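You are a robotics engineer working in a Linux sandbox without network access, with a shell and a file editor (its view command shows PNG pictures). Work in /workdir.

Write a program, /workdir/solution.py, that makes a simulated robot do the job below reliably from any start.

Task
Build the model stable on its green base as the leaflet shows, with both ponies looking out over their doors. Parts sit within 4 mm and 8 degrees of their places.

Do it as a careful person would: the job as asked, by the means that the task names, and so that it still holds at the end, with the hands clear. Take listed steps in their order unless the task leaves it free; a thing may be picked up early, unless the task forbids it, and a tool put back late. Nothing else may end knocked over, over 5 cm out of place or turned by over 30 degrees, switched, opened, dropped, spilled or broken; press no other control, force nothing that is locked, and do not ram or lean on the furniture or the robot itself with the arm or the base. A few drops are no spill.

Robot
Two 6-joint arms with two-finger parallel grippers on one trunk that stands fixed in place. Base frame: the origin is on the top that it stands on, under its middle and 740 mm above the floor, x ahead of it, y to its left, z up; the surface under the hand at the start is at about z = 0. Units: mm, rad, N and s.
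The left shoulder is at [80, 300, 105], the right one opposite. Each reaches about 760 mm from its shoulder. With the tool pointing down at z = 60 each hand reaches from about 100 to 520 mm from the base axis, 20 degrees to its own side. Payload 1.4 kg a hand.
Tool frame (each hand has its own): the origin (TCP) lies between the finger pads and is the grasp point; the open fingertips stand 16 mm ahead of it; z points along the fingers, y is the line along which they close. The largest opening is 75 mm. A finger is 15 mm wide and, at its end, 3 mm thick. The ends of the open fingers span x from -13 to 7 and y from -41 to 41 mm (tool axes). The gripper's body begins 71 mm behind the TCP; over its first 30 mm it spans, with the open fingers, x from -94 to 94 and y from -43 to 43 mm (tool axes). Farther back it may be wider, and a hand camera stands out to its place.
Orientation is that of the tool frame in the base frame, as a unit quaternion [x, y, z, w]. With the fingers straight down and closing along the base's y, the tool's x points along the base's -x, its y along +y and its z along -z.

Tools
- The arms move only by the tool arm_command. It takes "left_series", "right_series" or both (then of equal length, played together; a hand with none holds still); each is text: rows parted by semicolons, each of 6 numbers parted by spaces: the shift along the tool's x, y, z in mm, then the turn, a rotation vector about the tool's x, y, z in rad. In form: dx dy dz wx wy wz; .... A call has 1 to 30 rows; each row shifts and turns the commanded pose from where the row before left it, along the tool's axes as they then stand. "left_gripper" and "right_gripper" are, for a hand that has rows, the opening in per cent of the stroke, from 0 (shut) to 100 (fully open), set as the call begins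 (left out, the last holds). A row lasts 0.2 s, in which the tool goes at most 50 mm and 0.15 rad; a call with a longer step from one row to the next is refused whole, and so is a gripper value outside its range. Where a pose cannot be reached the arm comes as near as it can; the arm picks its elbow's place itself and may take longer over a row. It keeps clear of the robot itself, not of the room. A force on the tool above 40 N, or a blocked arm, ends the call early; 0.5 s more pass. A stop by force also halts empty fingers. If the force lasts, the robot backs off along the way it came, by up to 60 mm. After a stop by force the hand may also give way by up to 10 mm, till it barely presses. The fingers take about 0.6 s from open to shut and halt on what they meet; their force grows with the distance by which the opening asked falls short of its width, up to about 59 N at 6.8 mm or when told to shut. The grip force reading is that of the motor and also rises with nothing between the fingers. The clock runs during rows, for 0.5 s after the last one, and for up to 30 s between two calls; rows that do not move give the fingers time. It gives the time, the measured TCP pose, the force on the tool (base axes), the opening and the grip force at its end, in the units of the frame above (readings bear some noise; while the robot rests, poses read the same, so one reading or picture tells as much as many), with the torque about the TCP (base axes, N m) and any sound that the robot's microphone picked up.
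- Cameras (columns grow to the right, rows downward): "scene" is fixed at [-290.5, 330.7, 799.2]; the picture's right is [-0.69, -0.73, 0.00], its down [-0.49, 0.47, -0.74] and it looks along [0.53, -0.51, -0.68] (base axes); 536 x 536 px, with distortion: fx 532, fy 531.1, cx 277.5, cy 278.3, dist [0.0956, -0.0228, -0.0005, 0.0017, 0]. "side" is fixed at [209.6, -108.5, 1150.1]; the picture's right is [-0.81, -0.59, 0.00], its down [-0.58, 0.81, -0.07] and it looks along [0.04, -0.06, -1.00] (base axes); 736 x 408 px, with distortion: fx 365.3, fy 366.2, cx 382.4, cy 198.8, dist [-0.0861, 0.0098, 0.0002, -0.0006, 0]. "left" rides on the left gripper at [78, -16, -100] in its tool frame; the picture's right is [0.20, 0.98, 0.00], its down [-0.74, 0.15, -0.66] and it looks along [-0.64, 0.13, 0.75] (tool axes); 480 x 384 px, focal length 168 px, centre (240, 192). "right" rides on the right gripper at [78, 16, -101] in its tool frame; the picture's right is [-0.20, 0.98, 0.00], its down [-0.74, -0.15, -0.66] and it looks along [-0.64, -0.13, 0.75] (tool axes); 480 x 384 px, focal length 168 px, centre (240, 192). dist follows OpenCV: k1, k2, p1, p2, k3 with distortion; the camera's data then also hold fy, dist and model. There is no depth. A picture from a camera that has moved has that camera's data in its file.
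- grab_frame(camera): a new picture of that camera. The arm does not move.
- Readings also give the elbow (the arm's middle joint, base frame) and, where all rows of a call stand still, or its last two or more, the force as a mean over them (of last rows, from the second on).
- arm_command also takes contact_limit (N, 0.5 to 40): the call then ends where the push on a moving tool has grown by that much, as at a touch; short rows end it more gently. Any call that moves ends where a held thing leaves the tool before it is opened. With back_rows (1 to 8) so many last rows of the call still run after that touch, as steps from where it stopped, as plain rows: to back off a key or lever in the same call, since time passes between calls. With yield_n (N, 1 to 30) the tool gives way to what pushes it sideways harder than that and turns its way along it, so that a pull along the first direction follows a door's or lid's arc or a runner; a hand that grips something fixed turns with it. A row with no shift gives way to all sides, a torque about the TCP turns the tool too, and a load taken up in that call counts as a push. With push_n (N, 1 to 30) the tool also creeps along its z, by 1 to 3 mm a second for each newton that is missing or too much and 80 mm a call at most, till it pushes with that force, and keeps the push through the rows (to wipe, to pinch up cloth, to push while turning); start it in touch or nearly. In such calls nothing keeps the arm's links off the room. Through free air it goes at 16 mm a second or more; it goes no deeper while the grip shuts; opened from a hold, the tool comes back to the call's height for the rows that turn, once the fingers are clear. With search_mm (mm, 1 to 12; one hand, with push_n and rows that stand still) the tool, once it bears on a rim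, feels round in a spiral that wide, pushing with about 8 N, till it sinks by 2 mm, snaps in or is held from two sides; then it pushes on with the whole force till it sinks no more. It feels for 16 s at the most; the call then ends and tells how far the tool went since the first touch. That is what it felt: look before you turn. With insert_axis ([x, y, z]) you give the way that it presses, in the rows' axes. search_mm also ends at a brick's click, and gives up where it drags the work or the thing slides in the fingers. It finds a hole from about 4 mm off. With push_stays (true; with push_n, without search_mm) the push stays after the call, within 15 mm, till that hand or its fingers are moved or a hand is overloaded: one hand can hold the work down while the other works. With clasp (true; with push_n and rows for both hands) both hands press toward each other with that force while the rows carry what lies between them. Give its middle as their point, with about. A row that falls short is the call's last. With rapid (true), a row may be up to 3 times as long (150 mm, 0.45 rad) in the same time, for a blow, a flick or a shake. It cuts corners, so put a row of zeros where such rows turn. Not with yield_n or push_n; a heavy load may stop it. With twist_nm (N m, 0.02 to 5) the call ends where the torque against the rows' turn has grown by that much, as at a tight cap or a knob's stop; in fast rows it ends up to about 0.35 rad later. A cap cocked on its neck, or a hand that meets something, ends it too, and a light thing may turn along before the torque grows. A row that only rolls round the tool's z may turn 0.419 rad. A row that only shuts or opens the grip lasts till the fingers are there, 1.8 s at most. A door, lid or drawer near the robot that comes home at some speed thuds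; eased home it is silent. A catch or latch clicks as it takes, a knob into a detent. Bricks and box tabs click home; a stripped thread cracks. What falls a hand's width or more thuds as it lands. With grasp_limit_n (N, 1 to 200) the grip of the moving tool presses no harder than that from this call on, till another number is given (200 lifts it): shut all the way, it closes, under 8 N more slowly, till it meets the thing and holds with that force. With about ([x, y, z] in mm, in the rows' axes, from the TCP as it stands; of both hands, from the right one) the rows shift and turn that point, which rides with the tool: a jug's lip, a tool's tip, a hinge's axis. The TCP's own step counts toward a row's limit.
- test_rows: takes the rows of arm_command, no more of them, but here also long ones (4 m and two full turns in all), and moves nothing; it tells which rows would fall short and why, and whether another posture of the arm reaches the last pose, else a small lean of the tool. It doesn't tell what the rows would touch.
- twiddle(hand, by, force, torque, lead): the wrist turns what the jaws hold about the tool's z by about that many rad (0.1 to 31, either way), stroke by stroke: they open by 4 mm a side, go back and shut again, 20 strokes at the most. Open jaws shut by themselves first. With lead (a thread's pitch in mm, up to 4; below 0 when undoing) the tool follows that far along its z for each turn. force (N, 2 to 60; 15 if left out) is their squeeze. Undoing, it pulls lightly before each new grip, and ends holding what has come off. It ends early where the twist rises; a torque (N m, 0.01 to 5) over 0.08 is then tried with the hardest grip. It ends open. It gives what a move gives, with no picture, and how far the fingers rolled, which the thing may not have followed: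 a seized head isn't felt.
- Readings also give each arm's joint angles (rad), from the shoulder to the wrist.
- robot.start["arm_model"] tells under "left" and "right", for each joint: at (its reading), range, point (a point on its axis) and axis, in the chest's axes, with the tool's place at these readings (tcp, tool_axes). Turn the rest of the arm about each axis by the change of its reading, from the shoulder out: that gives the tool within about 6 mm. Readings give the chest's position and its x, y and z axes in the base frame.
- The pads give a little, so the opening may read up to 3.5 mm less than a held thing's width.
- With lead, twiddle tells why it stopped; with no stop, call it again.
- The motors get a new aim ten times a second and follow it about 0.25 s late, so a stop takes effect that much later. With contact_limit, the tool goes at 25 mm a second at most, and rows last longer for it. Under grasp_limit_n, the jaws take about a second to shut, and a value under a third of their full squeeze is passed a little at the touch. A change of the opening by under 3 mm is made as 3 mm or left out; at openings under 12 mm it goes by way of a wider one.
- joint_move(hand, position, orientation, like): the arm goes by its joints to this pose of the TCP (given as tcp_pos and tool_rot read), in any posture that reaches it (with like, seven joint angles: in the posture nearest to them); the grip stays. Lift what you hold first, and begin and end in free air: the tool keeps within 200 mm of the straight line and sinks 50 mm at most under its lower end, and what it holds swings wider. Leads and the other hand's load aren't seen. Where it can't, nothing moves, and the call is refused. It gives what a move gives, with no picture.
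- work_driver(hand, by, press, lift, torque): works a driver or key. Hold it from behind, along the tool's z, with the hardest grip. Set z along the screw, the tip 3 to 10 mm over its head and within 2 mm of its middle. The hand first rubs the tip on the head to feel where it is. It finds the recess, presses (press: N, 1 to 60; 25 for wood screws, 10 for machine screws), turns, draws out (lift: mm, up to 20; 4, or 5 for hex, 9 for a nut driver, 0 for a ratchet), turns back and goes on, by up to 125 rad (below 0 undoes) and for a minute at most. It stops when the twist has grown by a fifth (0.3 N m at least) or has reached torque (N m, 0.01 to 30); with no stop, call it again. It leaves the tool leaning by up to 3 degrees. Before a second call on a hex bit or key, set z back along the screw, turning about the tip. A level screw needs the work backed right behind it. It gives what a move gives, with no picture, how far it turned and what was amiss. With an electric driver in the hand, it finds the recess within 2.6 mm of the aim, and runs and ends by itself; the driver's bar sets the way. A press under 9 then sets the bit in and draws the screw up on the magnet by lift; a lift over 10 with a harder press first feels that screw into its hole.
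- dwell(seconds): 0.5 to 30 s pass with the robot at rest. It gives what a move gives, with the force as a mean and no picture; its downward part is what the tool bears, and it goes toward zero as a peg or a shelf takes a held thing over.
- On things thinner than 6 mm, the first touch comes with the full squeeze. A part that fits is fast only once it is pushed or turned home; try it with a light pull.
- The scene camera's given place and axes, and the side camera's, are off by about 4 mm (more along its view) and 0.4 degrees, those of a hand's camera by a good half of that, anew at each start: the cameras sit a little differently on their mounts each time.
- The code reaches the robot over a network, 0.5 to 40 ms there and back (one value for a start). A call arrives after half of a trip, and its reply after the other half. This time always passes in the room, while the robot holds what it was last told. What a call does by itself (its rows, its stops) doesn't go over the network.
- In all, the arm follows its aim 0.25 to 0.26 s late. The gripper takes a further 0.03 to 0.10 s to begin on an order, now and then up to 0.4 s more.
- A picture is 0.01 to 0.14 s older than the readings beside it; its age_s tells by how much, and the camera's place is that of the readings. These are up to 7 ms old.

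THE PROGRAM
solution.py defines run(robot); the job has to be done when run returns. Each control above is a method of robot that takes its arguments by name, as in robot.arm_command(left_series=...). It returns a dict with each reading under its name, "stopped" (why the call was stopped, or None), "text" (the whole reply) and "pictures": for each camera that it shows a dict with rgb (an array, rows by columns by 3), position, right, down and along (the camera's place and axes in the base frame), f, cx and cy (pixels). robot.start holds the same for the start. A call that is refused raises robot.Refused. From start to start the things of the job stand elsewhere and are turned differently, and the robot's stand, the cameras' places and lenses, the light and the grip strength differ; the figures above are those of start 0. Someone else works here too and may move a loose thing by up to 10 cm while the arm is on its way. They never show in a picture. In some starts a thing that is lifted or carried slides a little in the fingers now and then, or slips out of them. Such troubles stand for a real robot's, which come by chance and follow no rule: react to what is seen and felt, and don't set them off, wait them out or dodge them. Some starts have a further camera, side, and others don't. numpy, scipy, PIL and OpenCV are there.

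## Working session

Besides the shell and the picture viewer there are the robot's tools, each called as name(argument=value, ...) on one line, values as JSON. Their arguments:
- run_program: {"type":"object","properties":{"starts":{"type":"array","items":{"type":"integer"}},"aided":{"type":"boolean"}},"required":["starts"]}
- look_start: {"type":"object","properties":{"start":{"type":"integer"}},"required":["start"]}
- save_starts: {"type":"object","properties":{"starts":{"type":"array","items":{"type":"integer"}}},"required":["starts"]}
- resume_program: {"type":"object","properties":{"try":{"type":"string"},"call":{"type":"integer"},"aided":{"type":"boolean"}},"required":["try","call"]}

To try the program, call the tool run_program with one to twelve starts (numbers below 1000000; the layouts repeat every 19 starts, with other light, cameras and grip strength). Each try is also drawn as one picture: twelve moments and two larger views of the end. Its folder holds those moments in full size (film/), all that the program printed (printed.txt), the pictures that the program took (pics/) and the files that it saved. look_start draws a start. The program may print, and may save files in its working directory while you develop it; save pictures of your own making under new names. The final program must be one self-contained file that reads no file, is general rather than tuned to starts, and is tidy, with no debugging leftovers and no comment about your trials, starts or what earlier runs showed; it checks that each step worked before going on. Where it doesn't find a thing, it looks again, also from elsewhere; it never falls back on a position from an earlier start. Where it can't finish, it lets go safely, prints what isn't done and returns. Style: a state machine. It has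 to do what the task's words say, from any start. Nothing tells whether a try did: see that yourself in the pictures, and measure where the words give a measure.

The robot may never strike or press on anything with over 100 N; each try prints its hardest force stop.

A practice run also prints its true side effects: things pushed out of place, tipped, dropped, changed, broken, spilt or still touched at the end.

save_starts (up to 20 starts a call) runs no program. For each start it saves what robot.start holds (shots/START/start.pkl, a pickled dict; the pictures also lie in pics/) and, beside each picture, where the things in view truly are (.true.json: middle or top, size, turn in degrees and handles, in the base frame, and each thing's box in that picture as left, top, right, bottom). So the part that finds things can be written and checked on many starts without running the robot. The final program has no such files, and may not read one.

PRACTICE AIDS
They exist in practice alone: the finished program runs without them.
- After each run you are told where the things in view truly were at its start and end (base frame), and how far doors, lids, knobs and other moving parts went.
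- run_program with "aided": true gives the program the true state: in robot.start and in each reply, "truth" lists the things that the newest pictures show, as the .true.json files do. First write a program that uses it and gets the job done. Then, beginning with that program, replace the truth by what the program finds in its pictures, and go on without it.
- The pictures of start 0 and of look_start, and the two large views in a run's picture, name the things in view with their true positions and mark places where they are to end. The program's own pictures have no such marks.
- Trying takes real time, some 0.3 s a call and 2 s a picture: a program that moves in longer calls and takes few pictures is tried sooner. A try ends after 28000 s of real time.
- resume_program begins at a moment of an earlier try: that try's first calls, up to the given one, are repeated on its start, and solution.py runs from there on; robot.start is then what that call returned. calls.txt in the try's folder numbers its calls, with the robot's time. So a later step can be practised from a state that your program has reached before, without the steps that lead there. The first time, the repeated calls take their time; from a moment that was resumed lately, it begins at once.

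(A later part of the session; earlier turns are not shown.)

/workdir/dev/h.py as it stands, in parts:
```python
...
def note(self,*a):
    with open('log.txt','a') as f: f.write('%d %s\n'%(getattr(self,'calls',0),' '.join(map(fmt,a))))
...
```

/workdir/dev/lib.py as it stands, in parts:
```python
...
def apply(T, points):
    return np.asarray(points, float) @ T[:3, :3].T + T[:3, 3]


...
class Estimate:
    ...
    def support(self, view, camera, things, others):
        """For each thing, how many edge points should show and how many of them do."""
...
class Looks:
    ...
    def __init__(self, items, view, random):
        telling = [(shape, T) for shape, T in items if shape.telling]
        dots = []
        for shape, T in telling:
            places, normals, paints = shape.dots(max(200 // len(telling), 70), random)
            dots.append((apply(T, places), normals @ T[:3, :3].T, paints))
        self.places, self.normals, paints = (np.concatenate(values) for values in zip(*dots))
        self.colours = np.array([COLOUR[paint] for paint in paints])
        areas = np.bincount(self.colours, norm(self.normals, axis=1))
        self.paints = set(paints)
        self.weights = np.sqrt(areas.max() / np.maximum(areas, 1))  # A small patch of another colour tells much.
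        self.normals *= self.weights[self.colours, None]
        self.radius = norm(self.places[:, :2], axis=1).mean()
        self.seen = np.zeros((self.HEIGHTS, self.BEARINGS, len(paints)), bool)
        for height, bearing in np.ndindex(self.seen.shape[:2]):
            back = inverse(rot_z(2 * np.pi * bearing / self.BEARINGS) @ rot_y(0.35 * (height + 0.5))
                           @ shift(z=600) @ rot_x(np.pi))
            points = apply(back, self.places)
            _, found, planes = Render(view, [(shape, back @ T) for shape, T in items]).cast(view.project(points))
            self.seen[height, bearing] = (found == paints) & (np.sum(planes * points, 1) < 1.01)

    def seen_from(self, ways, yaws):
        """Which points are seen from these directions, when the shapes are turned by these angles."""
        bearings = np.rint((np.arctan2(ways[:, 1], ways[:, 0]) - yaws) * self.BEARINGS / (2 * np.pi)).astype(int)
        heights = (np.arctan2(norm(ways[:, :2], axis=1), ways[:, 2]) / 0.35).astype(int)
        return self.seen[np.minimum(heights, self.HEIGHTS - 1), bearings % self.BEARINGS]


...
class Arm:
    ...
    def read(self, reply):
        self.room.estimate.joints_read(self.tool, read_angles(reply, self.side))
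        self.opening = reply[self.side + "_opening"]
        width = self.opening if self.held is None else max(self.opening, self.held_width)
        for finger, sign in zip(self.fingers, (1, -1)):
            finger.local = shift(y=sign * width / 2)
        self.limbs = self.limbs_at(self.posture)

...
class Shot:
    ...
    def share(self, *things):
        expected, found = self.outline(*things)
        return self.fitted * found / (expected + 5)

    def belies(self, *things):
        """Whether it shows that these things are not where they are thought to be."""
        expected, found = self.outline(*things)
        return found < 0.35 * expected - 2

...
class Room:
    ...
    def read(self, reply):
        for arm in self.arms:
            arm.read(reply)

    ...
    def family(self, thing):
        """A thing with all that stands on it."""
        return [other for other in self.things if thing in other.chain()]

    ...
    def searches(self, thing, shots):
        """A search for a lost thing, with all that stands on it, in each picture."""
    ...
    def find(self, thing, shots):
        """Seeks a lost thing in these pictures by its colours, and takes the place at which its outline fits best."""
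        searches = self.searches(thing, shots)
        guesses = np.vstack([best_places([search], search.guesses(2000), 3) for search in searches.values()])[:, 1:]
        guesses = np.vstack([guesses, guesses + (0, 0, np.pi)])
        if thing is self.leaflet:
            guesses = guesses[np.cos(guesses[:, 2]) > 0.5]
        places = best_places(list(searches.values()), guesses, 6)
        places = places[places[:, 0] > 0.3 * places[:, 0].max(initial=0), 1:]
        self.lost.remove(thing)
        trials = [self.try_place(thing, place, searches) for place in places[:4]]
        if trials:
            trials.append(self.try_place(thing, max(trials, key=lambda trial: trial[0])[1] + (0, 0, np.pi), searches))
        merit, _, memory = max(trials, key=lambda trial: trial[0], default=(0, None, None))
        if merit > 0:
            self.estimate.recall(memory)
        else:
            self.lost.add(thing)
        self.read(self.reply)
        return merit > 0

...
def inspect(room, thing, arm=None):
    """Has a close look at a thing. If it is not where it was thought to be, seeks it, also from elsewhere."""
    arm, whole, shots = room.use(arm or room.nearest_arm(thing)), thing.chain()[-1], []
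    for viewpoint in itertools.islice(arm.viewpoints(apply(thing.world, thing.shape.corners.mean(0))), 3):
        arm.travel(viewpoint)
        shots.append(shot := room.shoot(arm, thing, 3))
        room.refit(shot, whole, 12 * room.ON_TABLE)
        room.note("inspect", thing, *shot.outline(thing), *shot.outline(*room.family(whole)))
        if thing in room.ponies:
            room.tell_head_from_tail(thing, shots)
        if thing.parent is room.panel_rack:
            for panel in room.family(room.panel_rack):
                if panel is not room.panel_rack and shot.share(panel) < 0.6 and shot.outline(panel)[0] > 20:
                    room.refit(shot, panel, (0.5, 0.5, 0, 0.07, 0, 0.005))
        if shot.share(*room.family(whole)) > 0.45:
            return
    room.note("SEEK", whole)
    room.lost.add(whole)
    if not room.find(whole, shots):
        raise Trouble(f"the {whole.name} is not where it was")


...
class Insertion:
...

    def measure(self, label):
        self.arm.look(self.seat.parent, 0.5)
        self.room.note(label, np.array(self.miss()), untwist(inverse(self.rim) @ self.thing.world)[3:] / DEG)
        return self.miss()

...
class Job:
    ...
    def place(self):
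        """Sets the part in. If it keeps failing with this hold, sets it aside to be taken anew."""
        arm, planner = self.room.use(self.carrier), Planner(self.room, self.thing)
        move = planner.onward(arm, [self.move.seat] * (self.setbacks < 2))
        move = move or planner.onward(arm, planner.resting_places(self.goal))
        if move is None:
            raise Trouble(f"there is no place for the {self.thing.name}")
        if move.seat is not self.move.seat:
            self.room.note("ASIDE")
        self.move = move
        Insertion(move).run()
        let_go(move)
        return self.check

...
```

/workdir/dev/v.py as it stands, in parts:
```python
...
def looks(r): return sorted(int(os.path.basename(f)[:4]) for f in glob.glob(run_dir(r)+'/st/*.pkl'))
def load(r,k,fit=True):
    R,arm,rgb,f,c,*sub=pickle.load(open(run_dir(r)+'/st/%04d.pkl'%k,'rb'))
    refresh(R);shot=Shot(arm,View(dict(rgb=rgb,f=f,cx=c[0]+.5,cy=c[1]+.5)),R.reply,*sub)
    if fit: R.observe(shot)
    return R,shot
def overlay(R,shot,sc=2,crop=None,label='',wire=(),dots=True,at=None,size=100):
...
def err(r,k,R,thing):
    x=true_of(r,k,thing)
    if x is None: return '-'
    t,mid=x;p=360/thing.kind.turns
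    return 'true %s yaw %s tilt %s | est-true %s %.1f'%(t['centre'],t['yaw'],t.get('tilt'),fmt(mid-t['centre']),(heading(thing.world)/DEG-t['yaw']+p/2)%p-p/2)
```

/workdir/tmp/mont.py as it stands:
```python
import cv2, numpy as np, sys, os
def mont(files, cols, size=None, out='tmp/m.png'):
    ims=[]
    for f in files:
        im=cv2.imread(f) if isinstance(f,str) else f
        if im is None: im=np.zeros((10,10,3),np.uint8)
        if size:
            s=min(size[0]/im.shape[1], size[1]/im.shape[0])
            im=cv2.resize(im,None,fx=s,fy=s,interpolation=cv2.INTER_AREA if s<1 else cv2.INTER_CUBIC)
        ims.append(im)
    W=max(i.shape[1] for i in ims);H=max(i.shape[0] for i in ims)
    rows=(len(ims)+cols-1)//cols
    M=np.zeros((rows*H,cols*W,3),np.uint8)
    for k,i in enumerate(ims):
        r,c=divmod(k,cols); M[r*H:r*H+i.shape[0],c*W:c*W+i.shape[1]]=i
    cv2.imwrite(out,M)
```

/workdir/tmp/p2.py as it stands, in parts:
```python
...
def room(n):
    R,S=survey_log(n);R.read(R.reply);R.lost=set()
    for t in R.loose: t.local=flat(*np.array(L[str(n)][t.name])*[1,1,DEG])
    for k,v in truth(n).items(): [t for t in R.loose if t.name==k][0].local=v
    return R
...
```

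```bash
cd /workdir; cat src/50_arm.py src/70_plan.py
```

```text
# ---------------------------------------------------------------- driving an arm

class Trouble(Exception):
    """A step did not work out."""


class NoWay(Trouble):
    """A hand cannot get somewhere, and has not moved."""


RELEASE = 4.0  # How far each finger opens to let go.
EMPTY = 1.2  # Shut fingers with a smaller opening hold nothing.


def read_pose(reply, side):
    return pose(Rotation.from_quat(reply[side + "_tool_rot"]).as_matrix(), reply[side + "_tcp_pos"])


def read_angles(reply, side):
    angles, sign = reply[side + "_joint angles"], -SIDES[side]
    return np.array([sign * angles[0], angles[1], angles[3], angles[4], sign * (angles[5] - np.pi / 2), sign * angles[6]])


class Arm:
    """One arm with its gripper and camera. Goals are true poses; it allows for the readings' errors and for friction."""
    STICK = 0.002
    STIFFNESS = np.array([80, 80, 80, 10, 10, 10]) * 1e3

    def __init__(self, room, side, reply):
        self.room, self.side, estimate = room, side, room.estimate
        self.tool = estimate.add(Tool(side), Tool.SPREAD)
        self.camera = estimate.add(Frame("camera", self.tool, camera_mount(side)), (2, 2, 3, 0.005, 0.005, 0.005))
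        self.fingers = [estimate.add(Frame("finger", self.tool, np.eye(4), finger_shape(sign)), np.zeros(6))
                        for sign in (1, -1)]
        self.rest = self.station(200, 200, 15, 60)
        self.limbs = self.parked_limbs = self.limbs_at(solve(self.tool.shoulder, self.rest))
        self.friction, self.bias = np.array([5.0, 7.0, 6.0, 9.0, 9.0, 8.0]) * 1e-3, np.zeros(6)
        self.commanded, self.command = read_pose(reply, side), read_angles(reply, side)
        self.opening, self.shut, self.held, self.held_width = FULL_OPENING, False, None, 0.0
        self.read(reply)

    def read(self, reply):
        self.room.estimate.joints_read(self.tool, read_angles(reply, self.side))
        self.opening = reply[self.side + "_opening"]
        width = self.opening if self.held is None else max(self.opening, self.held_width)
        for finger, sign in zip(self.fingers, (1, -1)):
            finger.local = shift(y=sign * width / 2)
        self.limbs = self.limbs_at(self.posture)

    def limbs_at(self, posture):
        frames = links(self.tool.shoulder, posture)
        return [Frame("limb", None, frames[k], shape) for k, shape in LIMBS.items()]

    @property
    def posture(self):
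        return self.tool.true_angles(self.tool.angles)

    def balls(self, loaded=True):
        """The balls that ride with the tool."""
        balls = hand_balls(self.side, self.opening)
        if self.held is not None and loaded:
            balls = np.vstack([balls, moved_balls(self.held.local, outline_balls(self.held.shape))])
        return balls

    def send(self, commands, **options):
        """Commands these joint angles, one row each (more where a step is too long). Tells whether all rows ran."""
        poses = [forward(SHOULDERS[self.side], q) for q in commands]
        poses = [T for A, B in zip([self.commanded] + poses, poses) for T in line(A, B, 48, 0.145)]
        for first in range(0, len(poses), 30):
            batch = poses[first:first + 30]
            rows = [untwist(inverse(A) @ B) for A, B in zip([self.commanded] + batch, batch)]
            series = ";".join(" ".join(f"{value:.6f}" for value in row) for row in rows)
            reply = self.room.call("arm_command", **{self.side + "_series": series}, **options)
            self.commanded, self.command = batch[-1], commands[-1]
            whole = not reply["stopped"] and "out of reach" not in reply["text"]
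            if not whole:
                self.commanded, self.command = read_pose(reply, self.side), self.tool.angles
            if self.held and self.opening < EMPTY:
                raise Trouble(f"the {self.held.name} slipped out of the fingers")
            if not whole:
                return False
        return True

    def follow(self, postures, free=True):
        """Moves through these true postures, leading each joint by its friction. Free moves teach that friction."""
        reached, command = self.tool.angles.copy(), self.command.copy()
        direction, commands = np.zeros(6), []
        for posture in postures:
            goal = self.tool.read_angles(posture)
            moves = abs(goal - reached) > self.STICK
            direction[moves], reached[moves] = np.sign(goal - reached)[moves], goal[moves]
            command = np.where(direction == 0, command, reached + self.bias + direction * self.friction)
            commands.append(np.clip(command, JOINT_LOW + 0.005, JOINT_HIGH - 0.005))
        whole = self.send(commands)
        if free and not whole and joint_distance(self.posture, postures[-1]) > 12:
            raise Trouble(f"the {self.side} hand was stopped on its way")
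        if free and whole:
            short = np.clip(reached - self.tool.angles, -0.012, 0.012) * abs(direction)
            self.bias = np.clip(self.bias + 0.35 * short, -0.03, 0.03)
            self.friction = np.clip(self.friction + 0.12 * short * direction, 0.002, 0.025)

    def postures(self, poses):
        postures = [solve(self.tool.shoulder, T) for T in poses]
        if any(q is None for q in postures):
            raise NoWay(f"the {self.side} hand cannot reach that")
        return postures

    def slide(self, *goals, step=12.0, start=None, free=True):
        """Moves in straight lines through these poses, by this many mm a row; from start, to keep up a push."""
        corners = [self.tool.world if start is None else start, *goals]
        poses = [T for A, B in itertools.pairwise(corners) for T in line(A, B, step, step / 200)]
        self.follow(self.postures(poses), free)

    def pressing(self, T, point, force):
        """The goal to give so that the hand, if it is stopped at a pose, presses with a force at a point."""
        q = self.postures([T])[0]
        torques = np.r_[force, np.cross(point, force)] @ joint_motions(self.tool.shoulder, q)
        return forward(self.tool.shoulder, np.clip(q + torques / self.STIFFNESS, JOINT_LOW + 0.01, JOINT_HIGH - 0.01))

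    def release(self):
        """Takes the strain off whatever the fingers hold, and opens them a little."""
        width = self.held_width if self.held else self.opening + 1
        self.send([self.tool.angles + self.bias])
        self.held = None
        self.grip(min(width + 2 * RELEASE, FULL_OPENING))

    def withdraw(self):
        """Leaves a tight spot in a straight line."""
        space, hand = self.room.space(self, self.held), self.balls()
        there = way_out(self.tool, self.tool.world, hand, space)
        if there is not None and apart(there, self.tool.world)[0] > 1:
            self.slide(there, step=8)

    def travel(self, goal):
        """Moves to a pose by a way that keeps clear of everything."""
        self.withdraw()
        space, hand = self.room.space(self, self.held), self.balls()
        way = None
        for margin in (30.0, 20.0, 12.0):
            way = way or find_way(self.posture, self.postures([goal])[0],
                                  lambda q: space.arm_gap(self.tool, q, hand), self.room.estimate.random, margin)
        if way is None:
            raise NoWay(f"the {self.side} hand finds no way")
        lengths = np.r_[0, np.cumsum(joint_distance(np.array(way[1:]), np.array(way[:-1])) + 1e-6)]
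        gone, postures = 0.0, []
        while gone < lengths[-1]:
            q = np.array([np.interp(gone, lengths, column) for column in np.transpose(way)])
            postures.append(q)
            gone += np.clip(min(0.7 * space.arm_gap(self.tool, q, hand), 10 + 0.6 * gone,
                                10 + 0.4 * (lengths[-1] - gone)), 8, 45)
        self.follow(postures[1:] + [way[-1]])

    def grip(self, width, **options):
        """Sets the fingers to this opening, or shuts them."""
        self.shut = not width
        self.send([self.command] * 3, **{self.side + "_gripper": 100 * width / FULL_OPENING}, **options)

    def look(self, subject=None, doubt=0.0):
        """Takes a picture and fits what is known to it."""
        shot = self.room.shoot(self, subject, doubt)
        self.room.observe(shot)
        return shot

    def station(self, reach, height, tilt, bearing):
        """A pose of the hand at a bearing from its shoulder, in degrees outward."""
        return (shift(*SHOULDERS[self.side][:2]) @ rot_z(bearing * DEG * SIDES[self.side]) @ shift(reach, 0, height)
                @ rot_y(np.pi - tilt * DEG))

    def park(self):
        if apart(self.rest, self.tool.world)[0] > 30:
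            self.travel(self.rest)

    def viewpoints(self, point):
        """Poses well above the parts from which the camera has a good view of a point, the best first."""
        way, found, given = point - self.tool.shoulder, [], []
        space, hand = self.room.space(self, self.held), self.balls()
        for turn, tilt, height, back in itertools.product((0, -0.5, 0.5), (0, 12, 24, 36, 48), (160, 190, 230, 280),
                                                          (-30, 0, 30, 60, 100, 150, 220)):
            T = flat(*point[:2], np.arctan2(way[1], way[0]) + turn, height) @ shift(-back) @ rot_y(np.pi - tilt * DEG)
            q, seen = solve(self.tool.shoulder, T, 0.08), apply(inverse(T @ self.camera.local), point)
            if q is not None and seen[2] > 50:
                found.append((norm(seen) / 100 + ((seen[1] / seen[2] + 0.35) / 0.4) ** 2 + abs(turn), T, q))
        for _, T, q in sorted(found, key=lambda entry: entry[0]):
            if (all(apart(T, other)[0] > 50 for other in given) and space.arm_gap(self.tool, q, hand) > 25
                    and own_gap(self.tool, q, hand) > 25):
                given.append(T)
                yield T
# ---------------------------------------------------------------- choosing arms, grips and resting places

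class Move:
    """One arm takes a thing by a grip and sets it into a seat, turned about the vertical and with one corner first;
    or it drags it there."""

    def __init__(self, arm, thing, grip, seat, turn=0.0, cost=0.0, dragged=False):
        self.arm, self.thing, self.grip, self.seat = arm, thing, grip, seat
        self.turn, self.cost, self.corner, self.dragged = turn, cost, (0, 0), dragged


class Planner:
    """Plans for one thing in the room as it is now. It is less choosy once the thing is in a hand."""
    RELAY_COST = 4.0

    def __init__(self, room, thing):
        self.room, self.thing, self.kind = room, thing, thing.kind
        self.spaces = {arm: room.space(arm, *room.family(thing), alone=True) for arm in room.arms}
        self.least = (0.015, -1, 0.5) if isinstance(thing.parent, Tool) else (0.045, 1.2, 4)

    def awkwardness(self, arm, grip, room_to_open, poses):
        """Grows as the hand nears a joint's limit or an obstacle with the thing at these poses."""
        hand, cost = hand_balls(arm.side, grip.width + 2 * room_to_open), 0.0
        for T in poses:
            q = solve(arm.tool.shoulder, T @ grip.pose, self.least[0])
            if q is None:
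                return np.inf
            fingers, rest = map(min, np.split(self.spaces[arm].arm_gaps(arm.tool, q, hand), [2 * len(FINGER_BALLS)]))
            if fingers < self.least[1] or rest < self.least[2]:
                return np.inf
            cost = max(cost, 0.12 / slack(q) + 4 / max(fingers, 0.5) + 8 / rest)
        return cost

    def taking(self, arm, grip, world, depth):
        likeness = sum(np.exp(-apart(grip.pose, failed.grip.pose)[1] / 0.3) for failed in self.thing.failures
                       if failed.arm is arm)
        return grip.cost + likeness + self.awkwardness(arm, grip, self.kind.room, [world, shift(z=depth + 8) @ world])

    def setting(self, arm, grip, world, depth):
        far = norm(world[:2, 3] - arm.tool.shoulder[:2]) / 400
        lifts = [depth + (6 if depth > 50 else 14), depth / 2, self.kind.drop * (depth > 50)]
        return far ** 2 + self.awkwardness(arm, grip, RELEASE, [shift(z=z) @ world for z in lifts])

    def feeding(self, move, corner):
        """How awkward it is to feed the thing into its seat with this corner first."""
        foot, rim = self.kind.foot, move.seat.world @ rot_z(move.turn) @ shift(z=move.seat.depth)
        poses = [rim @ foot.tipped(corner, inset, height) for inset, height in (
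            (foot.inset, 10), (foot.inset, -foot.dip), (-2, -foot.dip))]
        nearside = np.dot(corner, move.grip.pose[:2, 0])
        failures = sum(failed.seat is move.seat and failed.corner == corner for failed in self.thing.failures)
        return self.awkwardness(move.arm, move.grip, 0, poses) + 0.3 * (1 + nearside) + 2 * failures

    def way_in(self, arm, grip, world, room_to_open):
        """The pose from which the open hand can go straight to a grip on the thing at this pose, or None."""
        space = self.spaces[arm].with_solids([(world @ T, half) for T, half in self.thing.shape.solids])
        return way_out(arm.tool, world @ grip.pose, hand_balls(arm.side, grip.width + 2 * room_to_open), space)

    def moves(self, arm, grip, seat, cost):
        turns = 2 * np.pi * np.arange(self.kind.turns) / self.kind.turns
        return [Move(arm, self.thing, grip, seat, turn, cost + self.setting(arm, grip, seat.world @ rot_z(turn), seat.depth))
                for turn in turns]

    def best_of(self, moves, world=None, limit=np.inf):
        """The best of some moves (from a pose, if the thing is yet to be taken) that can be carried out, or None."""
        best = None
        for move in sorted(moves, key=lambda move: move.cost):
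            if move.cost >= limit - 0.3:
                break
            if move.seat.depth:
                extra, move.corner = min((self.feeding(move, corner), corner) for corner in self.kind.foot.corners)
                move.cost += 0.4 * extra
            end = shift(z=self.kind.drop * bool(move.seat.between)) @ move.seat.world @ rot_z(move.turn)
            if (move.cost < limit and self.way_in(move.arm, move.grip, end, RELEASE) is not None
                    and (world is None or self.way_in(move.arm, move.grip, world, self.kind.room) is not None)):
                best, limit = move, move.cost
        return best

    def best_move(self, world, depth, seat, limit=np.inf):
        """The best move from a pose into a seat, or None."""
        moves = []
        for arm, grip in itertools.product(self.room.arms, self.kind.grips):
            cost = self.taking(arm, grip, world, depth)
            if cost < limit:
                moves += self.moves(arm, grip, seat, cost)
        return self.best_of(moves, world, limit)

    def best_drag(self, world, seat, limit=np.inf):
        """The best move from a pose into a seat that does not lift the thing, or None."""
        way, best = [world] + line(world, seat.world, 15, 0.15), None
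        for arm, grip in itertools.product(self.room.arms, self.kind.grips):
            cost = grip.cost + self.awkwardness(arm, grip, self.kind.room, way[::-1])
            if cost < limit and all(self.way_in(arm, grip, T, self.kind.room) is not None for T in (world, seat.world)):
                best, limit = Move(arm, self.thing, grip, seat, cost=cost, dragged=True), cost
        return best

    def onward(self, arm, seats):
        """The best move into one of these seats for the thing as it lies in the hand, or None."""
        grip = Grip(inverse(self.thing.local), arm.held_width)
        return self.best_of([move for seat in seats for move in self.moves(arm, grip, seat, 0)])

    def resting_places(self, seat):
        """Free seats of the racks and, for what can stand there, free places on the table on the way to a seat."""
        room, random = self.room, self.room.estimate.random
        places = [Seat(self.kind, other.parent, other.local, other.depth) for other in room.rack_seats
                  if other.kind.foot is self.kind.foot]
        if self.kind is VANE:
            return [Seat(VANE, hole.parent, hole.local @ rot_z(angle * DEG), hole.depth)
                    for hole in places for angle in range(0, 360, 15)]
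        if places:
            return [place for place in places if all(apart(place.world, thing.world)[0] > 10 or thing.seat is None
                                                     for thing in room.things)]
        balls, space = outline_balls(self.thing.shape), room.space(None, self.thing, table=False)
        for _ in range(600):
            part = random.random()
            spot = part * self.thing.world[:2, 3] + (1 - part) * seat.world[:2, 3] + random.normal(size=2) * 80
            world = flat(*spot, random.uniform(-np.pi, np.pi))
            if len(places) < 30 and 150 < spot[0] < 500 and space.gap(moved_balls(world, balls)) > 20:
                places.append(Seat(self.kind, None, world, 0))
        return places

    def next_move(self, seat, sooner=None):
        """The move that brings the thing into a seat, or else to a place from which it can be brought there.
        Such a first move may be planned for the room as it is sooner."""
        thing, swivels = self.thing, self.kind is VANE and self.thing.parent is self.room.post_rack
        depth, sooner = thing.seat.depth if thing.seat else 0, sooner or self
        best, ends = self.best_move(thing.world, depth, seat), []
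        limit = np.inf if best is None else best.cost - self.RELAY_COST
        for place in self.resting_places(seat) if limit > 4 else []:
            second = self.best_move(place.world, place.depth, seat, limit)
            if second:
                ends.append(place)
                spare = 2 * (limit - second.cost)
                first = sooner.best_drag(thing.world, place, spare) if swivels else sooner.best_move(thing.world, depth, place, spare)
                if first:
                    best, limit = first, second.cost + first.cost / 2
        return sooner.first_stroke(seat, ends) if swivels and not best else best

    def first_stroke(self, seat, ends):
        """The first of two strokes that turn the vane in its hole to one of these places, or None."""
        strokes = [self.best_drag(self.thing.world, place) for place in self.resting_places(seat)
                   if any(self.best_drag(place.world, end) for end in ends)]
        return min(filter(None, strokes), key=lambda move: move.cost, default=None)


def early_swivel(room):
    """The stroke that the vane needs before it can be taken, to be made while the roof is not yet in the way; or None."""
    (roof_seat,), (vane_seat,) = room.steps[-2:]
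    sooner, memory = Planner(room, room.vane), room.estimate.remember()
    room.roof.parent, room.roof.local = roof_seat.parent, roof_seat.local
    move = Planner(room, room.vane).next_move(vane_seat, sooner)
    room.estimate.recall(memory)
    return move if move and move.dragged else None


def next_goal(room):
    """The next place of the leaflet's steps, the farthest first, and a part for it; None when all are filled."""
    def distance(frame):
        return norm(frame.world[:3, 3] - room.nearest_arm(room.base).tool.shoulder)

    for free in filter(None, map(room.vacant, room.steps)):
        seat = max(free, key=distance)
        spare = [thing for thing in room.things if thing.kind is seat.kind and not room.in_place(thing)]
        return seat, min(spare, key=lambda thing: (thing.seat in room.rack_seats, distance(thing)))
    return None


def rehearse(room, base, limit=np.inf):
    """How hard it would be to build the stable on a base at this pose, or anything over the limit."""
    memory, total = room.estimate.remember(), 0.0
    room.base.local = base
    while total < limit and (goal := next_goal(room)):
        seat, thing = goal
        move = thing is room.roof and early_swivel(room) or Planner(room, thing).next_move(seat)
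        total += move.cost + 0.5 * max(move.cost - 4, 0) ** 2 + 2 * (move.seat is not seat) if move else 100
        thing, seat = (move.thing, move.seat) if move else (thing, seat)
        thing.seat, thing.parent, thing.local = seat, seat.parent, seat.local
    room.estimate.recall(memory)
    return total


def building_ease(room, arm, base):
    """How far from their limits the joints can stay when the tall panels are fed into a base at this pose."""
    grips, hand = [grip for grip in WALL_GRIPS if grip.cost < 0.3], hand_balls(arm.side, 14)

    def ease(seat, grip):
        postures = [solve(arm.tool.shoulder, base @ shift(z=z) @ seat.local @ grip.pose, -1) for z in (seat.depth + 6, 0)]
        if any(q is None for q in postures):
            return -1
        return min(min(slack(q), own_gap(arm.tool, q, hand) / 60) for q in postures)

    return min(max(ease(seat, grip) for grip in grips) for step in room.steps for seat in step if seat.kind in (WALL, DIVIDER))


def base_moves(room):
    """Moves that slide the base to different places, the most promising first."""
    base, planner, random = room.base, Planner(room, room.base), room.estimate.random
    arm = room.nearest_arm(base)
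    balls, space = outline_balls(base.shape), room.space(None, *room.family(base), table=False)
    least, found, given = min(10, space.gap(moved_balls(base.world, balls)) - 1), [], []

    def cost(world):
        distance, angle = apart(base.world, world)
        crowding = 12 / max(space.gap(moved_balls(world, balls)), 1)
        return 25 * max(0, 0.2 - building_ease(room, arm, world)) + distance / 150 + angle / 3 + crowding

    for turn in range(1500):
        centre, width = (random.choice([T for _, T in found[:8]]), 0.2) if found and turn > 900 else (base.world, 1.0)
        step = random.uniform(-1, 1, 3) * (150, 150, 1) * width * random.random() ** 0.5
        world = shift(*step[:2]) @ centre @ rot_z(step[2])
        if all(space.gap(moved_balls(T, balls)) > least for T in line(base.world, world, 15, 0.1)[::-1]):
            found = sorted(found + [(cost(world), world)], key=lambda entry: entry[0])
    for _, world in found:
        if all(np.dot(apart(world, other), (1, 130)) > 35 for other in given):
            move = planner.best_drag(base.world, Seat(BASE, None, world, 0), 6)
            if move:
                given.append(world)
                yield move


def base_move(room):
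    """The move that slides the base to where it is easiest to build on it, or None if it is as well left alone."""
    best, limit = None, np.inf
    for count, move in enumerate(itertools.islice(base_moves(room), 8)):
        if count >= 3 and limit < 100:
            break
        total = rehearse(room, move.seat.world, limit)
        room.note("rehearse", move.seat.world, float(total))
        if total < limit:
            best, limit = move, total
    return best if rehearse(room, room.base.world, limit + 2) >= limit + 2 else None
```

```bash
cd /workdir; cat dev/h.py dev/v.py tmp/sum.py tmp/sv.py; cat r; ls runs | tail -20
```

```text
# development harness: logging, checkpoints
import sys,os,pickle,time,glob
sys.path.insert(0,'/workdir/dev');sys.path.insert(0,'/workdir/tmp')
from lib import *
import lib
np.set_printoptions(precision=1,suppress=True,linewidth=170)
def d6(T): return untwist(T)*[1,1,1,1/DEG,1/DEG,1/DEG]
def xyh(T): return np.r_[T[:2,3],heading(T)/DEG]
def fmt(a):
    if isinstance(a,Frame): return a.name
    if isinstance(a,np.ndarray) and a.shape==(4,4): return '['+' '.join('%.1f'%v for v in d6(a))+']'
    if isinstance(a,np.ndarray): return '['+' '.join('%.1f'%v for v in a.ravel())+']'
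    if isinstance(a,float): return '%.2f'%a
    return str(a)
def note(self,*a):
    with open('log.txt','a') as f: f.write('%d %s\n'%(getattr(self,'calls',0),' '.join(map(fmt,a))))
Room.note=note
_call=Room.call
def call(self,control,**a):
    r=_call(self,control,**a);self.calls=getattr(self,'calls',0)+1
    if r.get('stopped') or 'out of reach' in r.get('text',''): self.note('STOP',r['stopped'],' '.join(l for l in r['text'].split('\n') if not l.startswith(('left_','right_','time','chest')))[:250])
    t=r.get('text','')
    if control=='grab_frame' and r.get('truth'):
        with open('truth.pkl','ab') as f: pickle.dump((self.calls,r['truth']),f)
    for l in t.split('\n'):
        if 'sound' in l.lower() or 'heard' in l.lower(): self.note('SOUND',l[:150])
    return r
Room.call=call
def dump(R,name,*more):
    rb=R.robot;R.robot=None;pickle.dump((R,)+more,open(name,'wb'));R.robot=rb
_shoot=Room.shoot
def shoot(R,arm,*a):
    shot=_shoot(R,arm,*a);os.makedirs('st',exist_ok=True);dump(R,'st/%04d.pkl'%R.calls,shot.arm,shot.view.rgb.astype('u1'),shot.view.focal,shot.view.centre,shot.subject)
    return shot
Room.shoot=shoot
def look(self,*a):
    R=self.room;shot=R.shoot(self,*a);R.observe(shot)
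    if not shot.fitted: R.note('UNFITTED')
    return shot
Arm.look=look
def refresh(R):
    kinds={k.name:k for k in [BASE,POST,WALL,DIVIDER,DOOR,ROOF,TROUGH,*PONIES,VANE,LEAFLET,POST_RACK,PANEL_RACK]}
    for t in R.things: t.kind=kinds[t.kind.name];t.shape=t.kind.shape;vars(t).setdefault('failures',[])
    for a in R.arms: vars(a).setdefault('shut',bool(a.held))
    for s in R.rack_seats+[t.seat for t in R.things if t.seat]: s.kind=kinds[s.kind.name]
    for old,new in zip(sum(R.steps,[]),sum(stable_seats(R.base,R.roof),[])):
        between=old.between;vars(old).update(vars(new));old.between=between
    R.vane=next(t for t in R.things if t.kind is VANE)
    R.table.shape=TABLE_SHAPE;R.trunk.shape=TRUNK_SHAPE
    for a in R.arms:
        for f,sh in zip(a.fingers,FINGER_SHAPES): f.shape=sh
        for L in (a.limbs,a.parked_limbs):
            for f,sh in zip(L,LIMBS.values()): f.shape=sh
    return R
TABLE_SHAPE=Shape().box((-100, -1500, -20), (700, 1500, 0), "table").done();TRUNK_SHAPE=trunk_shape();FINGER_SHAPES=[finger_shape(1),finger_shape(-1)]
def drive(robot,resume=None,until=None):
    """runs the job with a checkpoint before each state; resume=(run dir, call)"""
    if robot.start['time']>0:
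        resume=[f for f in glob.glob('/workdir/runs/*_start%s/ck*_%.1f.pkl'%(os.getcwd().split('start')[-1],robot.start['time'])) if os.getcwd() not in f]
        R,job,name=pickle.load(open(sorted(resume)[-1],'rb'));R.robot=robot;refresh(R);state=getattr(job,name)
        for k,v in dict(arranged=True,moves=0,troubles=[],setbacks=0,thing=job.move and job.move.thing).items(): vars(job).setdefault(k,v)
    else: job=Job(robot);state=job.survey
    def hook(state):
        R=job.room;dump(R,'ck%d_%.1f.pkl'%(getattr(R,'calls',0),R.reply['time']),job,state.__name__);R.note('>',state.__name__)
        if until and until(job,state.__name__): raise SystemExit
    job.hook=hook
    try:
        while state:
            del job.hook;hook(state);job.hook=None
            state=job.step(state) if hasattr(job,'step') else state()
    except SystemExit: pass
    except Exception:
        import traceback;job.room.note('CRASH',traceback.format_exc()[-700:])
    return job
def placed(job): return sum(job.room.base in t.chain()[1:] for t in job.room.things)
# offline viewing of saved looks
import sys,os
os.environ.setdefault('OPENBLAS_NUM_THREADS','1')
sys.path.insert(0,'/workdir/dev');sys.path.insert(0,'/workdir/tmp')
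from h import *
from mont import mont
Room.note=lambda s,*a:print(*map(fmt,a))
def run_dir(r): return r if '/' in str(r) else sorted(glob.glob('/workdir/runs/%s*'%r))[0]
def looks(r): return sorted(int(os.path.basename(f)[:4]) for f in glob.glob(run_dir(r)+'/st/*.pkl'))
def load(r,k,fit=True):
    R,arm,rgb,f,c,*sub=pickle.load(open(run_dir(r)+'/st/%04d.pkl'%k,'rb'))
    refresh(R);shot=Shot(arm,View(dict(rgb=rgb,f=f,cx=c[0]+.5,cy=c[1]+.5)),R.reply,*sub)
    if fit: R.observe(shot)
    return R,shot
def overlay(R,shot,sc=2,crop=None,label='',wire=(),dots=True,at=None,size=100):
    arm,view=shot.arm,shot.view;R.read(shot.reply)
    if at is not None:
        u,v=view.project(apply(inverse(arm.camera.world),at));w,h=(size,size) if np.isscalar(size) else size
        crop=(int(np.clip(u-w/2,0,480-w)),int(np.clip(v-h/2,0,384-h)),w,h)
    x,y,w,h=crop or (0,0,480,270)
    im=cv2.resize(view.rgb[y:y+h,x:x+w,::-1].astype('u1'),None,fx=sc,fy=sc,interpolation=cv2.INTER_CUBIC)
    P=lambda uv:tuple(np.round(((uv-(x,y)+.5)*sc-.5)*8).astype(int).tolist())
    if dots:
      edges=R.estimate.expected_edges(view,arm.camera,R.known()+arm.fingers,[R.table,arm.limbs[-1]]+R.robot_parts(arm))
      if len(edges.item):
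        edges.scan(2);off,q=edges.locate(np.zeros(len(edges.item)),1.5)
        for uv,o,g in zip(view.project(edges.points),off,q):
            cv2.circle(im,P(uv),7,(255,0,255) if abs(o)<1 and g>.25 else (255,255,0),-1,cv2.LINE_AA,3)
    for f in wire:
        E=apply(inverse(arm.camera.world)@f.world,f.shape.edges)
        for a,b in E[(E[:,:,2]>10).all(1)]: cv2.line(im,P(view.project(a)),P(view.project(b)),(0,0,255),1,cv2.LINE_AA,3)
    cv2.putText(im,str(label),(5,20),0,.6,(255,0,0),2);return im
def kind(R,k): return [t for t in R.things if t.kind.name==k]
def rectify(shot,T,x0,x1,z0,z1,sc=6,grid=10,label=''):
    """picture on the x-z plane of T"""
    X,Z=np.meshgrid(np.arange(x0,x1,1/sc),np.arange(z1,z0,-1/sc))
    uv=shot.view.project(apply(inverse(shot.arm.camera.world)@T,np.dstack([X,0*X,Z]))).astype('f4')
    im=cv2.remap(shot.view.rgb[...,::-1].astype('u1'),uv,None,cv2.INTER_CUBIC).copy()
    for x in range(int(np.ceil(x0/grid))*grid,x1,grid):
        for z in range(int(np.ceil(z0/grid))*grid,z1,grid): cv2.drawMarker(im,(int((x-x0)*sc),int((z1-z)*sc)),(255,0,0),0,5)
        cv2.putText(im,str(x),(int((x-x0)*sc)-8,im.shape[0]-3),0,.35,(255,0,0))
    for z in range(int(np.ceil(z0/grid))*grid,z1,grid): cv2.putText(im,str(z),(0,int((z1-z)*sc)+3),0,.35,(255,0,0))
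    cv2.putText(im,str(label),(25,15),0,.5,(0,0,255),1);return im
import functools
@functools.cache
def raw(r,k):
    R,arm,rgb,f,c=pickle.load(open(run_dir(r)+'/st/%04d.pkl'%k,'rb'))[:5]
    return arm.side,R.reply,View(dict(rgb=rgb,f=f,cx=c[0]+.5,cy=c[1]+.5))
def replay(R,r,ks):
    for k in ks:
        side,reply,view=raw(r,k);R.reply=reply;shot=Shot(R.arms[side=='right'],view,reply);R.observe(shot);shot.k=k
        yield shot
def fit_score(R,shot,thing):
    arm=shot.arm;known=R.known()+arm.fingers
    e=R.estimate.expected_edges(shot.view,arm.camera,known,[R.table,arm.limbs[-1]]);e.scan(3);off,q=e.locate(np.zeros(len(e.item)),2.5)
    m=(e.item==known.index(thing));return np.array([(np.clip(2*q[m],0,1)*np.exp(-off[m]**2/.5)).sum(),m.sum()])
@functools.cache
def truths(r):
    out={};f=open(run_dir(r)+'/truth.pkl','rb')
    try:
        while True: k,t=pickle.load(f);out[k]=t['things'] if isinstance(t,dict) else t
    except EOFError: return out
NAMES={'stable base':('base',8),'grooved post':('post',58.5),'red wall':('wall',50),'stall divider':('divider',50),'green half door':('door',28),'brown pony':('brown pony',39),'grey pony':('grey pony',39),'toy trough':('trough',10),'stable roof':('roof',35)}
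def true_of(r,k,thing):
    c=[t for t in truths(r).get(k,[]) if NAMES.get(t['name'],(t['name'],0))[0]==thing.name]
    if not c: return None
    mid=apply(thing.world,(5.5*('pony' in thing.name),0,NAMES.get(c[0]['name'],(0,0))[1]));t=min(c,key=lambda t:norm(t['centre']-mid))
    return t,mid
def err(r,k,R,thing):
    x=true_of(r,k,thing)
    if x is None: return '-'
    t,mid=x;p=360/thing.kind.turns
    return 'true %s yaw %s tilt %s | est-true %s %.1f'%(t['centre'],t['yaw'],t.get('tilt'),fmt(mid-t['centre']),(heading(thing.world)/DEG-t['yaw']+p/2)%p-p/2)
import sys,glob,re,collections
for d in sorted(glob.glob('/workdir/runs/%s*'%sys.argv[1])):
    L=open(d+'/log.txt').read().split('\n');cur='';out=[]
    for l in L:
        w=l.split()
        if len(w)<2: continue
        if w[1]=='=====': cur=w[2][:4]+'@'+w[0]
        if w[1] in('RETRY','STICKS','TRACK','UNFITTED','STOP','ASIDE','SEEK','TROUBLE','CRASH') or (w[1]=='SOUND' and 'thud' in l):
            out.append((cur,w[1][:5] if w[1] not in('TROUBLE','CRASH','SOUND') else w[0]+' '+' '.join(w[1:])[:70]))
    s='';last=None
    for (c,e),g in __import__('itertools').groupby(out):
        n=len(list(g));s+=(' | '+c+':' if c!=last else '')+' '+e+('x%d'%n if n>1 else '');last=c
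    print(d.split('/')[-1],L[-2].split()[0],s[:int(sys.argv[2]) if len(sys.argv)>2 else 700])
# replays the survey of a run and compares with the layout table
from v import *
import json
L=json.load(open('/workdir/tmp/layouts.json'))
class Rb: pass
def survey_of(r):
    d=run_dir(r);ks=[k for k in looks(r)][:14];R=pickle.load(open(glob.glob(d+'/ck0_*')[0],'rb'))[0];refresh(R);shots=[]
    for k in ks:
        side,reply,view=raw(r,k);shots.append(Shot(R.arms[side=='right'],view,reply))
    R.reply=shots[-1].reply;return R,shots
def seek_all(room,shots):
    for thing in room.loose*2:
        if thing in room.lost and room.find(thing,shots) and thing in (room.panel_rack,room.roof,room.leaflet):
            for shot in shots: room.observe(shot)
    for shot in shots: room.observe(shot)
def verdict(R,n):
    out=[]
    for t in R.loose:
        e=xyh(t.world)-L[str(n%19)][t.name];p=360/t.kind.turns;e[2]=(e[2]+p/2)%p-p/2
        if t in R.lost: out.append(t.name+' LOST')
        elif norm(e[:2])>12 or abs(e[2])>8: out.append(t.name+fmt(e))
    return out
if __name__=='__main__':
    for r in sys.argv[1:]:
      for d in sorted(glob.glob('/workdir/runs/%s*'%r)):
        t0=time.time();R,shots=survey_of(d);seek_all(R,shots);print(d[-12:],verdict(R,int(d.split('start')[-1])),'%.0fs'%(time.time()-t0),flush=True)
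#!/bin/bash
cd /workdir; rm -f tmp/m.png; PYTHONPATH=/workdir/dev:/workdir/tmp:$PYTHONPATH OPENBLAS_NUM_THREADS=1 python "$@"
022_start4
023_start4
024_start4
025_start2
026_start100
026_start101
026_start102
026_start104
026_start105
026_start106
026_start107
026_start108
026_start109
026_start111
027_start0
028_start0
029_start114
029_start116
029_start118
029_start123
```

```bash
cd /workdir; cat > build.py <<'E'
import glob,re,sys
parts=[open(f).read().strip('\n') for f in sorted(glob.glob('/workdir/src/[0-9]*.py'))]
text='\n\n\n'.join(parts)+'\n'
open('/workdir/dev/lib.py','w').write(text)
final=''.join(l for l in text.splitlines(True) if not re.match(r'\s*(self\.|self\.room\.|room\.|arm\.room\.)note\(',l))
final=re.sub(r'self\.measure\("\w+"\)','self.measure()',final).replace('def measure(self, label)','def measure(self)')
assert 'note(' not in final
compile(final,'solution.py','exec')
open('/workdir/tmp/final.py','w').write(final)
if 'final' in sys.argv: open('/workdir/solution.py','w').write(final)
if 'stub' in sys.argv: open('/workdir/solution.py','w').write(open('/workdir/tmp/stub.py').read())
E
python - <<'E'
import re
def sub(f,a,b):
    s=open(f).read();assert a in s,(f,a);open(f,'w').write(s.replace(a,b))
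sub('src/90_job.py','''        if move.seat is not self.move.seat:
            self.room.note("ASIDE")
''','''        self.room.note("ASIDE" if move.seat is not self.move.seat else "set")
''')
sub('src/35_finding.py','''        self.paints = set(paints)
''','''        self.paints = set(paints)
        self.middle = self.places[self.colours == 1 + areas[1:].argmax()].mean(0)
''')
sub('src/35_finding.py','''    def seen_from(self, ways, yaws):''','''    def turned_round(self, places):
        """Other places (x, y, yaw) at which the main colour looks much the same."""
        away = 2 * np.exp(1j * places[..., 2]) * (self.middle @ (1, 1j, 0))
        return places + np.stack([away.real, away.imag, np.full(away.shape, np.pi)], -1)

    def seen_from(self, ways, yaws):''')
sub('src/60_room.py','''        guesses = np.vstack([guesses, guesses + (0, 0, np.pi)])
''','''        turned_round = searches[shots[0]].looks.turned_round
        guesses = np.vstack([guesses, turned_round(guesses)])
''')
sub('src/60_room.py','''max(trials, key=lambda trial: trial[0])[1] + (0, 0, np.pi), searches))''','''turned_round(max(trials, key=lambda trial: trial[0])[1]), searches))''')
sub('src/80_handling.py','''        if shot.share(*room.family(whole)) > 0.45:
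''','''        if shot.share(*room.family(whole)) > 0.45 and not shot.belies(thing):
''')
E
python build.py; cat tmp/stub.py; python -m pyflakes --version; python tmp/sum.py 029 1500; ./r tmp/sv.py 029 026
```

```text
import sys; sys.path.insert(0,'/workdir/dev')
from h import *
def run(robot):
    drive(robot)
029_start114 742  | trou@58: TRACKx2 | grey@90: UNFITx2 | brow@122: UNFITx4 TRACK UNFIT TRACK | post@220: TRACK | wall@399: TRACK | door@562: TRACK | roof@665: TRACK | vane@700: RETRY
029_start116 887  | brow@146: TRACKx2 | grey@183: UNFIT | post@358: TRACK RETRY | post@401: TRACK RETRY | wall@496: RETRY | swiv@773: TRACKx2 791 TROUBLE the vane does not sit well | roof@796: RETRY | vane@846: RETRY
029_start118 746  | trou@56: TRACK | grey@88: TRACKx2 | roof@667: RETRY
029_start123 388  | brow@92: UNFITx2 TRACK | grey@126: UNFIT | post@260: TRACK | post@335: TRACKx2 373 TROUBLE no hand can bring the divider to its place 375 TROUBLE no hand can bring the divider to its place 377 TROUBLE no hand can bring the divider to its place 379 TROUBLE no hand can bring the divider to its place 381 TROUBLE no hand can bring the divider to its place 383 TROUBLE no hand can bring the divider to its place 385 TROUBLE no hand can bring the divider to its place 387 TROUBLE no hand can bring the divider to its place
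029_start114 ['grey pony[-0.7 0.3 170.9]'] 35s
029_start116 [] 36s
029_start118 [] 31s
029_start123 [] 41s
026_start100 [] 35s
026_start101 [] 33s
026_start102 [] 35s
026_start104 [] 38s
026_start105 [] 39s
026_start106 ['leaflet[1.4 22.7 0.0]'] 30s
026_start107 [] 36s
026_start108 [] 35s
026_start109 [] 33s
026_start111 [] 34s
python3.13: No module named pyflakes
```

```bash
cd /workdir; awk '$1>=44 && $1<=156' runs/029_start114/log.txt | cut -c1-150
```

```text
44 take base [0.1 -0.8 0.8 0.0 -0.2 0.2] 381 379 381 379
46 opening 57.6
48 drag base [-10.7 -8.1 -0.0 0.0 0.0 3.6]
50 drag base [-5.4 -3.2 -0.0 0.0 0.0 0.3]
52 drag base [-2.0 0.2 -0.0 0.0 0.0 -0.1]
56 > choose
56 > plan
58 refit trough 0.79 0.79
58 inspect trough 70 59 70 59
58 ===== trough [55.0 -72.0] right True [0.0 0.0 24.5 180.0 -0.0 -0.0] 3.64
58 > pick
63 take trough [-0.4 -2.0 -1.2 0.3 -0.2 0.1] 105 80 105 80
65 take trough [-0.1 -1.3 -3.2 0.6 -0.2 -0.2] 108 85 108 85
67 take trough [0.8 0.3 -2.3 -0.0 -0.1 0.0] 116 89 116 89
69 opening 21.6
71 TRACK trough 0.18 [0.8 -0.0 5.4 0.0 0.7 0.0]
71 in hand trough [0.3 -0.1 -3.2 0.0 -0.9 -0.0] 101 75 opening 21.6
71 > place
71 signs [-1.0 1.0]
74 TRACK trough 0.12 [-1.4 -0.0 -2.6 0.0 4.3 -0.0]
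74 refit trough 0.73 0.75
74 hold [-1.5 -0.1 23.6 -179.7 0.2 -8.6] 94 72 290 282
76 hover [5.3 3.9 4.4 -2.2] [-15.6 -6.6 0.1]
78 dip [4.5 6.0 -2.2 -4.0] [-16.3 -6.8 0.2]
80 push [-1.4 0.2 -3.5 1.4] [-16.0 -6.5 0.0]
82 righted [-1.2 -0.6 -5.0 0.4] [-0.5 -0.1 -0.2]
84 lower [-0.7 -0.0 -4.9 -0.1] [-0.6 -0.0 -0.2]
87 > check
88 refit trough 0.77 0.78
88 left trough [0.4 0.2 -0.5 -0.0 0.4 0.0] 85 69
88 > choose
88 > plan
90 refit grey pony 0.80 0.80
90 inspect grey pony 20 20 20 20
90 head grey pony 157.91 111.40
90 ===== grey pony [55.0 25.0] right True [-0.3 0.0 47.7 0.0 170.0 0.0] 5.01
90 > pick
95 take grey pony [1.0 -1.0 0.4 -0.1 0.0 0.2] 26 24 26 24
97 take grey pony [-2.0 0.9 -0.2 0.2 -0.1 -0.2] 28 26 28 26
99 UNFITTED
99 take grey pony [-0.7 0.7 0.8 -0.2 0.0 -0.1] 25 21 25 21
101 opening 16.0
103 UNFITTED
103 in hand grey pony [0.7 0.0 -0.8 0.0 -0.0 0.0] 24 19 opening 16.0
103 > place
103 signs [1.0 1.0]
106 refit grey pony 0.79 0.82
106 hold [-0.4 0.3 46.5 -0.1 169.6 -0.4] 29 27 328 324
108 hover [2.8 2.5 5.2 -1.0] [-12.1 5.5 -0.3]
110 dip [3.2 4.5 -2.8 -3.1] [-12.3 5.7 -0.1]
112 push [0.2 -0.1 -3.3 0.9] [-12.6 5.9 0.5]
114 righted [-0.5 -0.7 -3.2 0.5] [0.2 0.2 0.2]
116 lower [-0.5 -0.7 -3.1 0.5] [0.4 0.2 0.1]
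119 > check
120 refit grey pony 0.83 0.84
120 left grey pony [0.1 0.3 0.7 0.1 0.1 -0.1] 37 35
120 > choose
120 > plan
122 refit brown pony 0.80 0.80
122 inspect brown pony 25 24 25 24
122 head brown pony 174.99 127.63
122 ===== brown pony [-55.0 25.0] right True [12.1 -0.0 45.6 179.3 -0.0 -15.7] 1.41
122 > pick
125 UNFITTED
127 UNFITTED
127 take brown pony [0.3 -0.1 -0.7 -0.2 -0.3 -0.1] 34 31 34 31
129 UNFITTED
129 take brown pony [0.1 -0.6 0.4 0.1 0.1 -0.0] 35 30 35 30
131 UNFITTED
131 take brown pony [0.2 -1.4 0.1 0.2 0.1 -0.1] 35 27 35 27
133 opening 14.4
135 TRACK brown pony 0.27 [-7.9 0.0 1.5 0.0 2.3 0.0]
135 UNFITTED
135 in hand brown pony [-6.4 -0.0 -0.7 0.0 -2.4 0.0] 34 27 opening 14.4
135 > place
135 signs [-1.0 -1.0]
139 TRACK brown pony 0.37 [4.1 -0.0 1.0 0.0 0.7 0.0]
139 refit brown pony 0.88 0.88
139 hold [8.1 1.3 41.3 178.4 0.6 -12.3] 35 35 423 379
141 hover [4.8 3.8 6.1 2.2] [12.0 -6.4 -0.4]
143 dip [4.2 4.5 -3.6 3.4] [12.4 -6.0 0.2]
145 push [-0.6 1.6 -2.7 0.8] [12.7 -5.7 0.5]
147 righted [-0.6 -0.2 -3.5 -0.1] [0.1 -0.1 0.2]
149 lower [-0.6 0.6 -3.4 0.4] [-0.0 0.0 -0.1]
152 > check
153 refit brown pony 0.90 0.90
153 left brown pony [-0.8 0.3 0.0 -0.0 -0.1 -0.1] 46 46
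153 > choose
153 > plan
155 refit post rack 0.84 0.84
155 inspect post 64 55 509 433
155 ===== post [110.0 80.0] right True [38.0 0.0 65.8 173.9 -0.0 -46.6] 2.43
155 > pick
```

```bash
cd /workdir; cat > tmp/t.py <<'E'
from v import *
r='029_start114';ims=[]
for k in (122,125,129,131,135,139):
    R,shot=load(r,k);p=R.ponies[0]
    print(k,shot.fitted,{t.name:tuple(map(int,v)) for t,v in shot.support.items() if v[0]},err(r,k,R,p))
    ims.append(overlay(R,shot,2,label=k,wire=[p] if k>130 else [],at=apply(p.world,(0,0,30)),size=(240,200)))
mont(ims,3)
E
./r tmp/t.py
```

```text
122 True {'roof': (83, 63), 'brown pony': (25, 24), 'finger': (42, 42)} true [75.0, -598.0, 39.0] yaw 6.0 tilt 0 | est-true [-5.1 0.7 0.0] 0.8
125 False {'brown pony': (33, 30), 'finger': (24, 24)} true [75.0, -598.0, 39.0] yaw 6.0 tilt 0 | est-true [-5.1 1.0 0.0] 0.8
129 False {'brown pony': (35, 30), 'finger': (31, 31)} true [75.0, -598.0, 39.0] yaw 6.0 tilt 0 | est-true [-5.1 1.0 0.0] 0.8
131 False {'brown pony': (35, 27), 'finger': (39, 38)} true [75.0, -598.0, 39.0] yaw 6.0 tilt 0 | est-true [-5.1 1.0 0.0] 0.8
135 False {'brown pony': (34, 27), 'finger': (19, 15)} true [75.0, -595.0, 48.0] yaw 6.0 tilt 1 | est-true [-12.0 -0.0 -0.5] 0.9
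139 True {'base': (300, 275), 'trough': (103, 90), 'brown pony': (35, 35), 'grey pony': (20, 14), 'finger': (30, 18)} true [237.0, -187.0, 87.0] yaw -113.0 tilt 13 | est-true [-1.1 0.4 -1.6] 1.1
```

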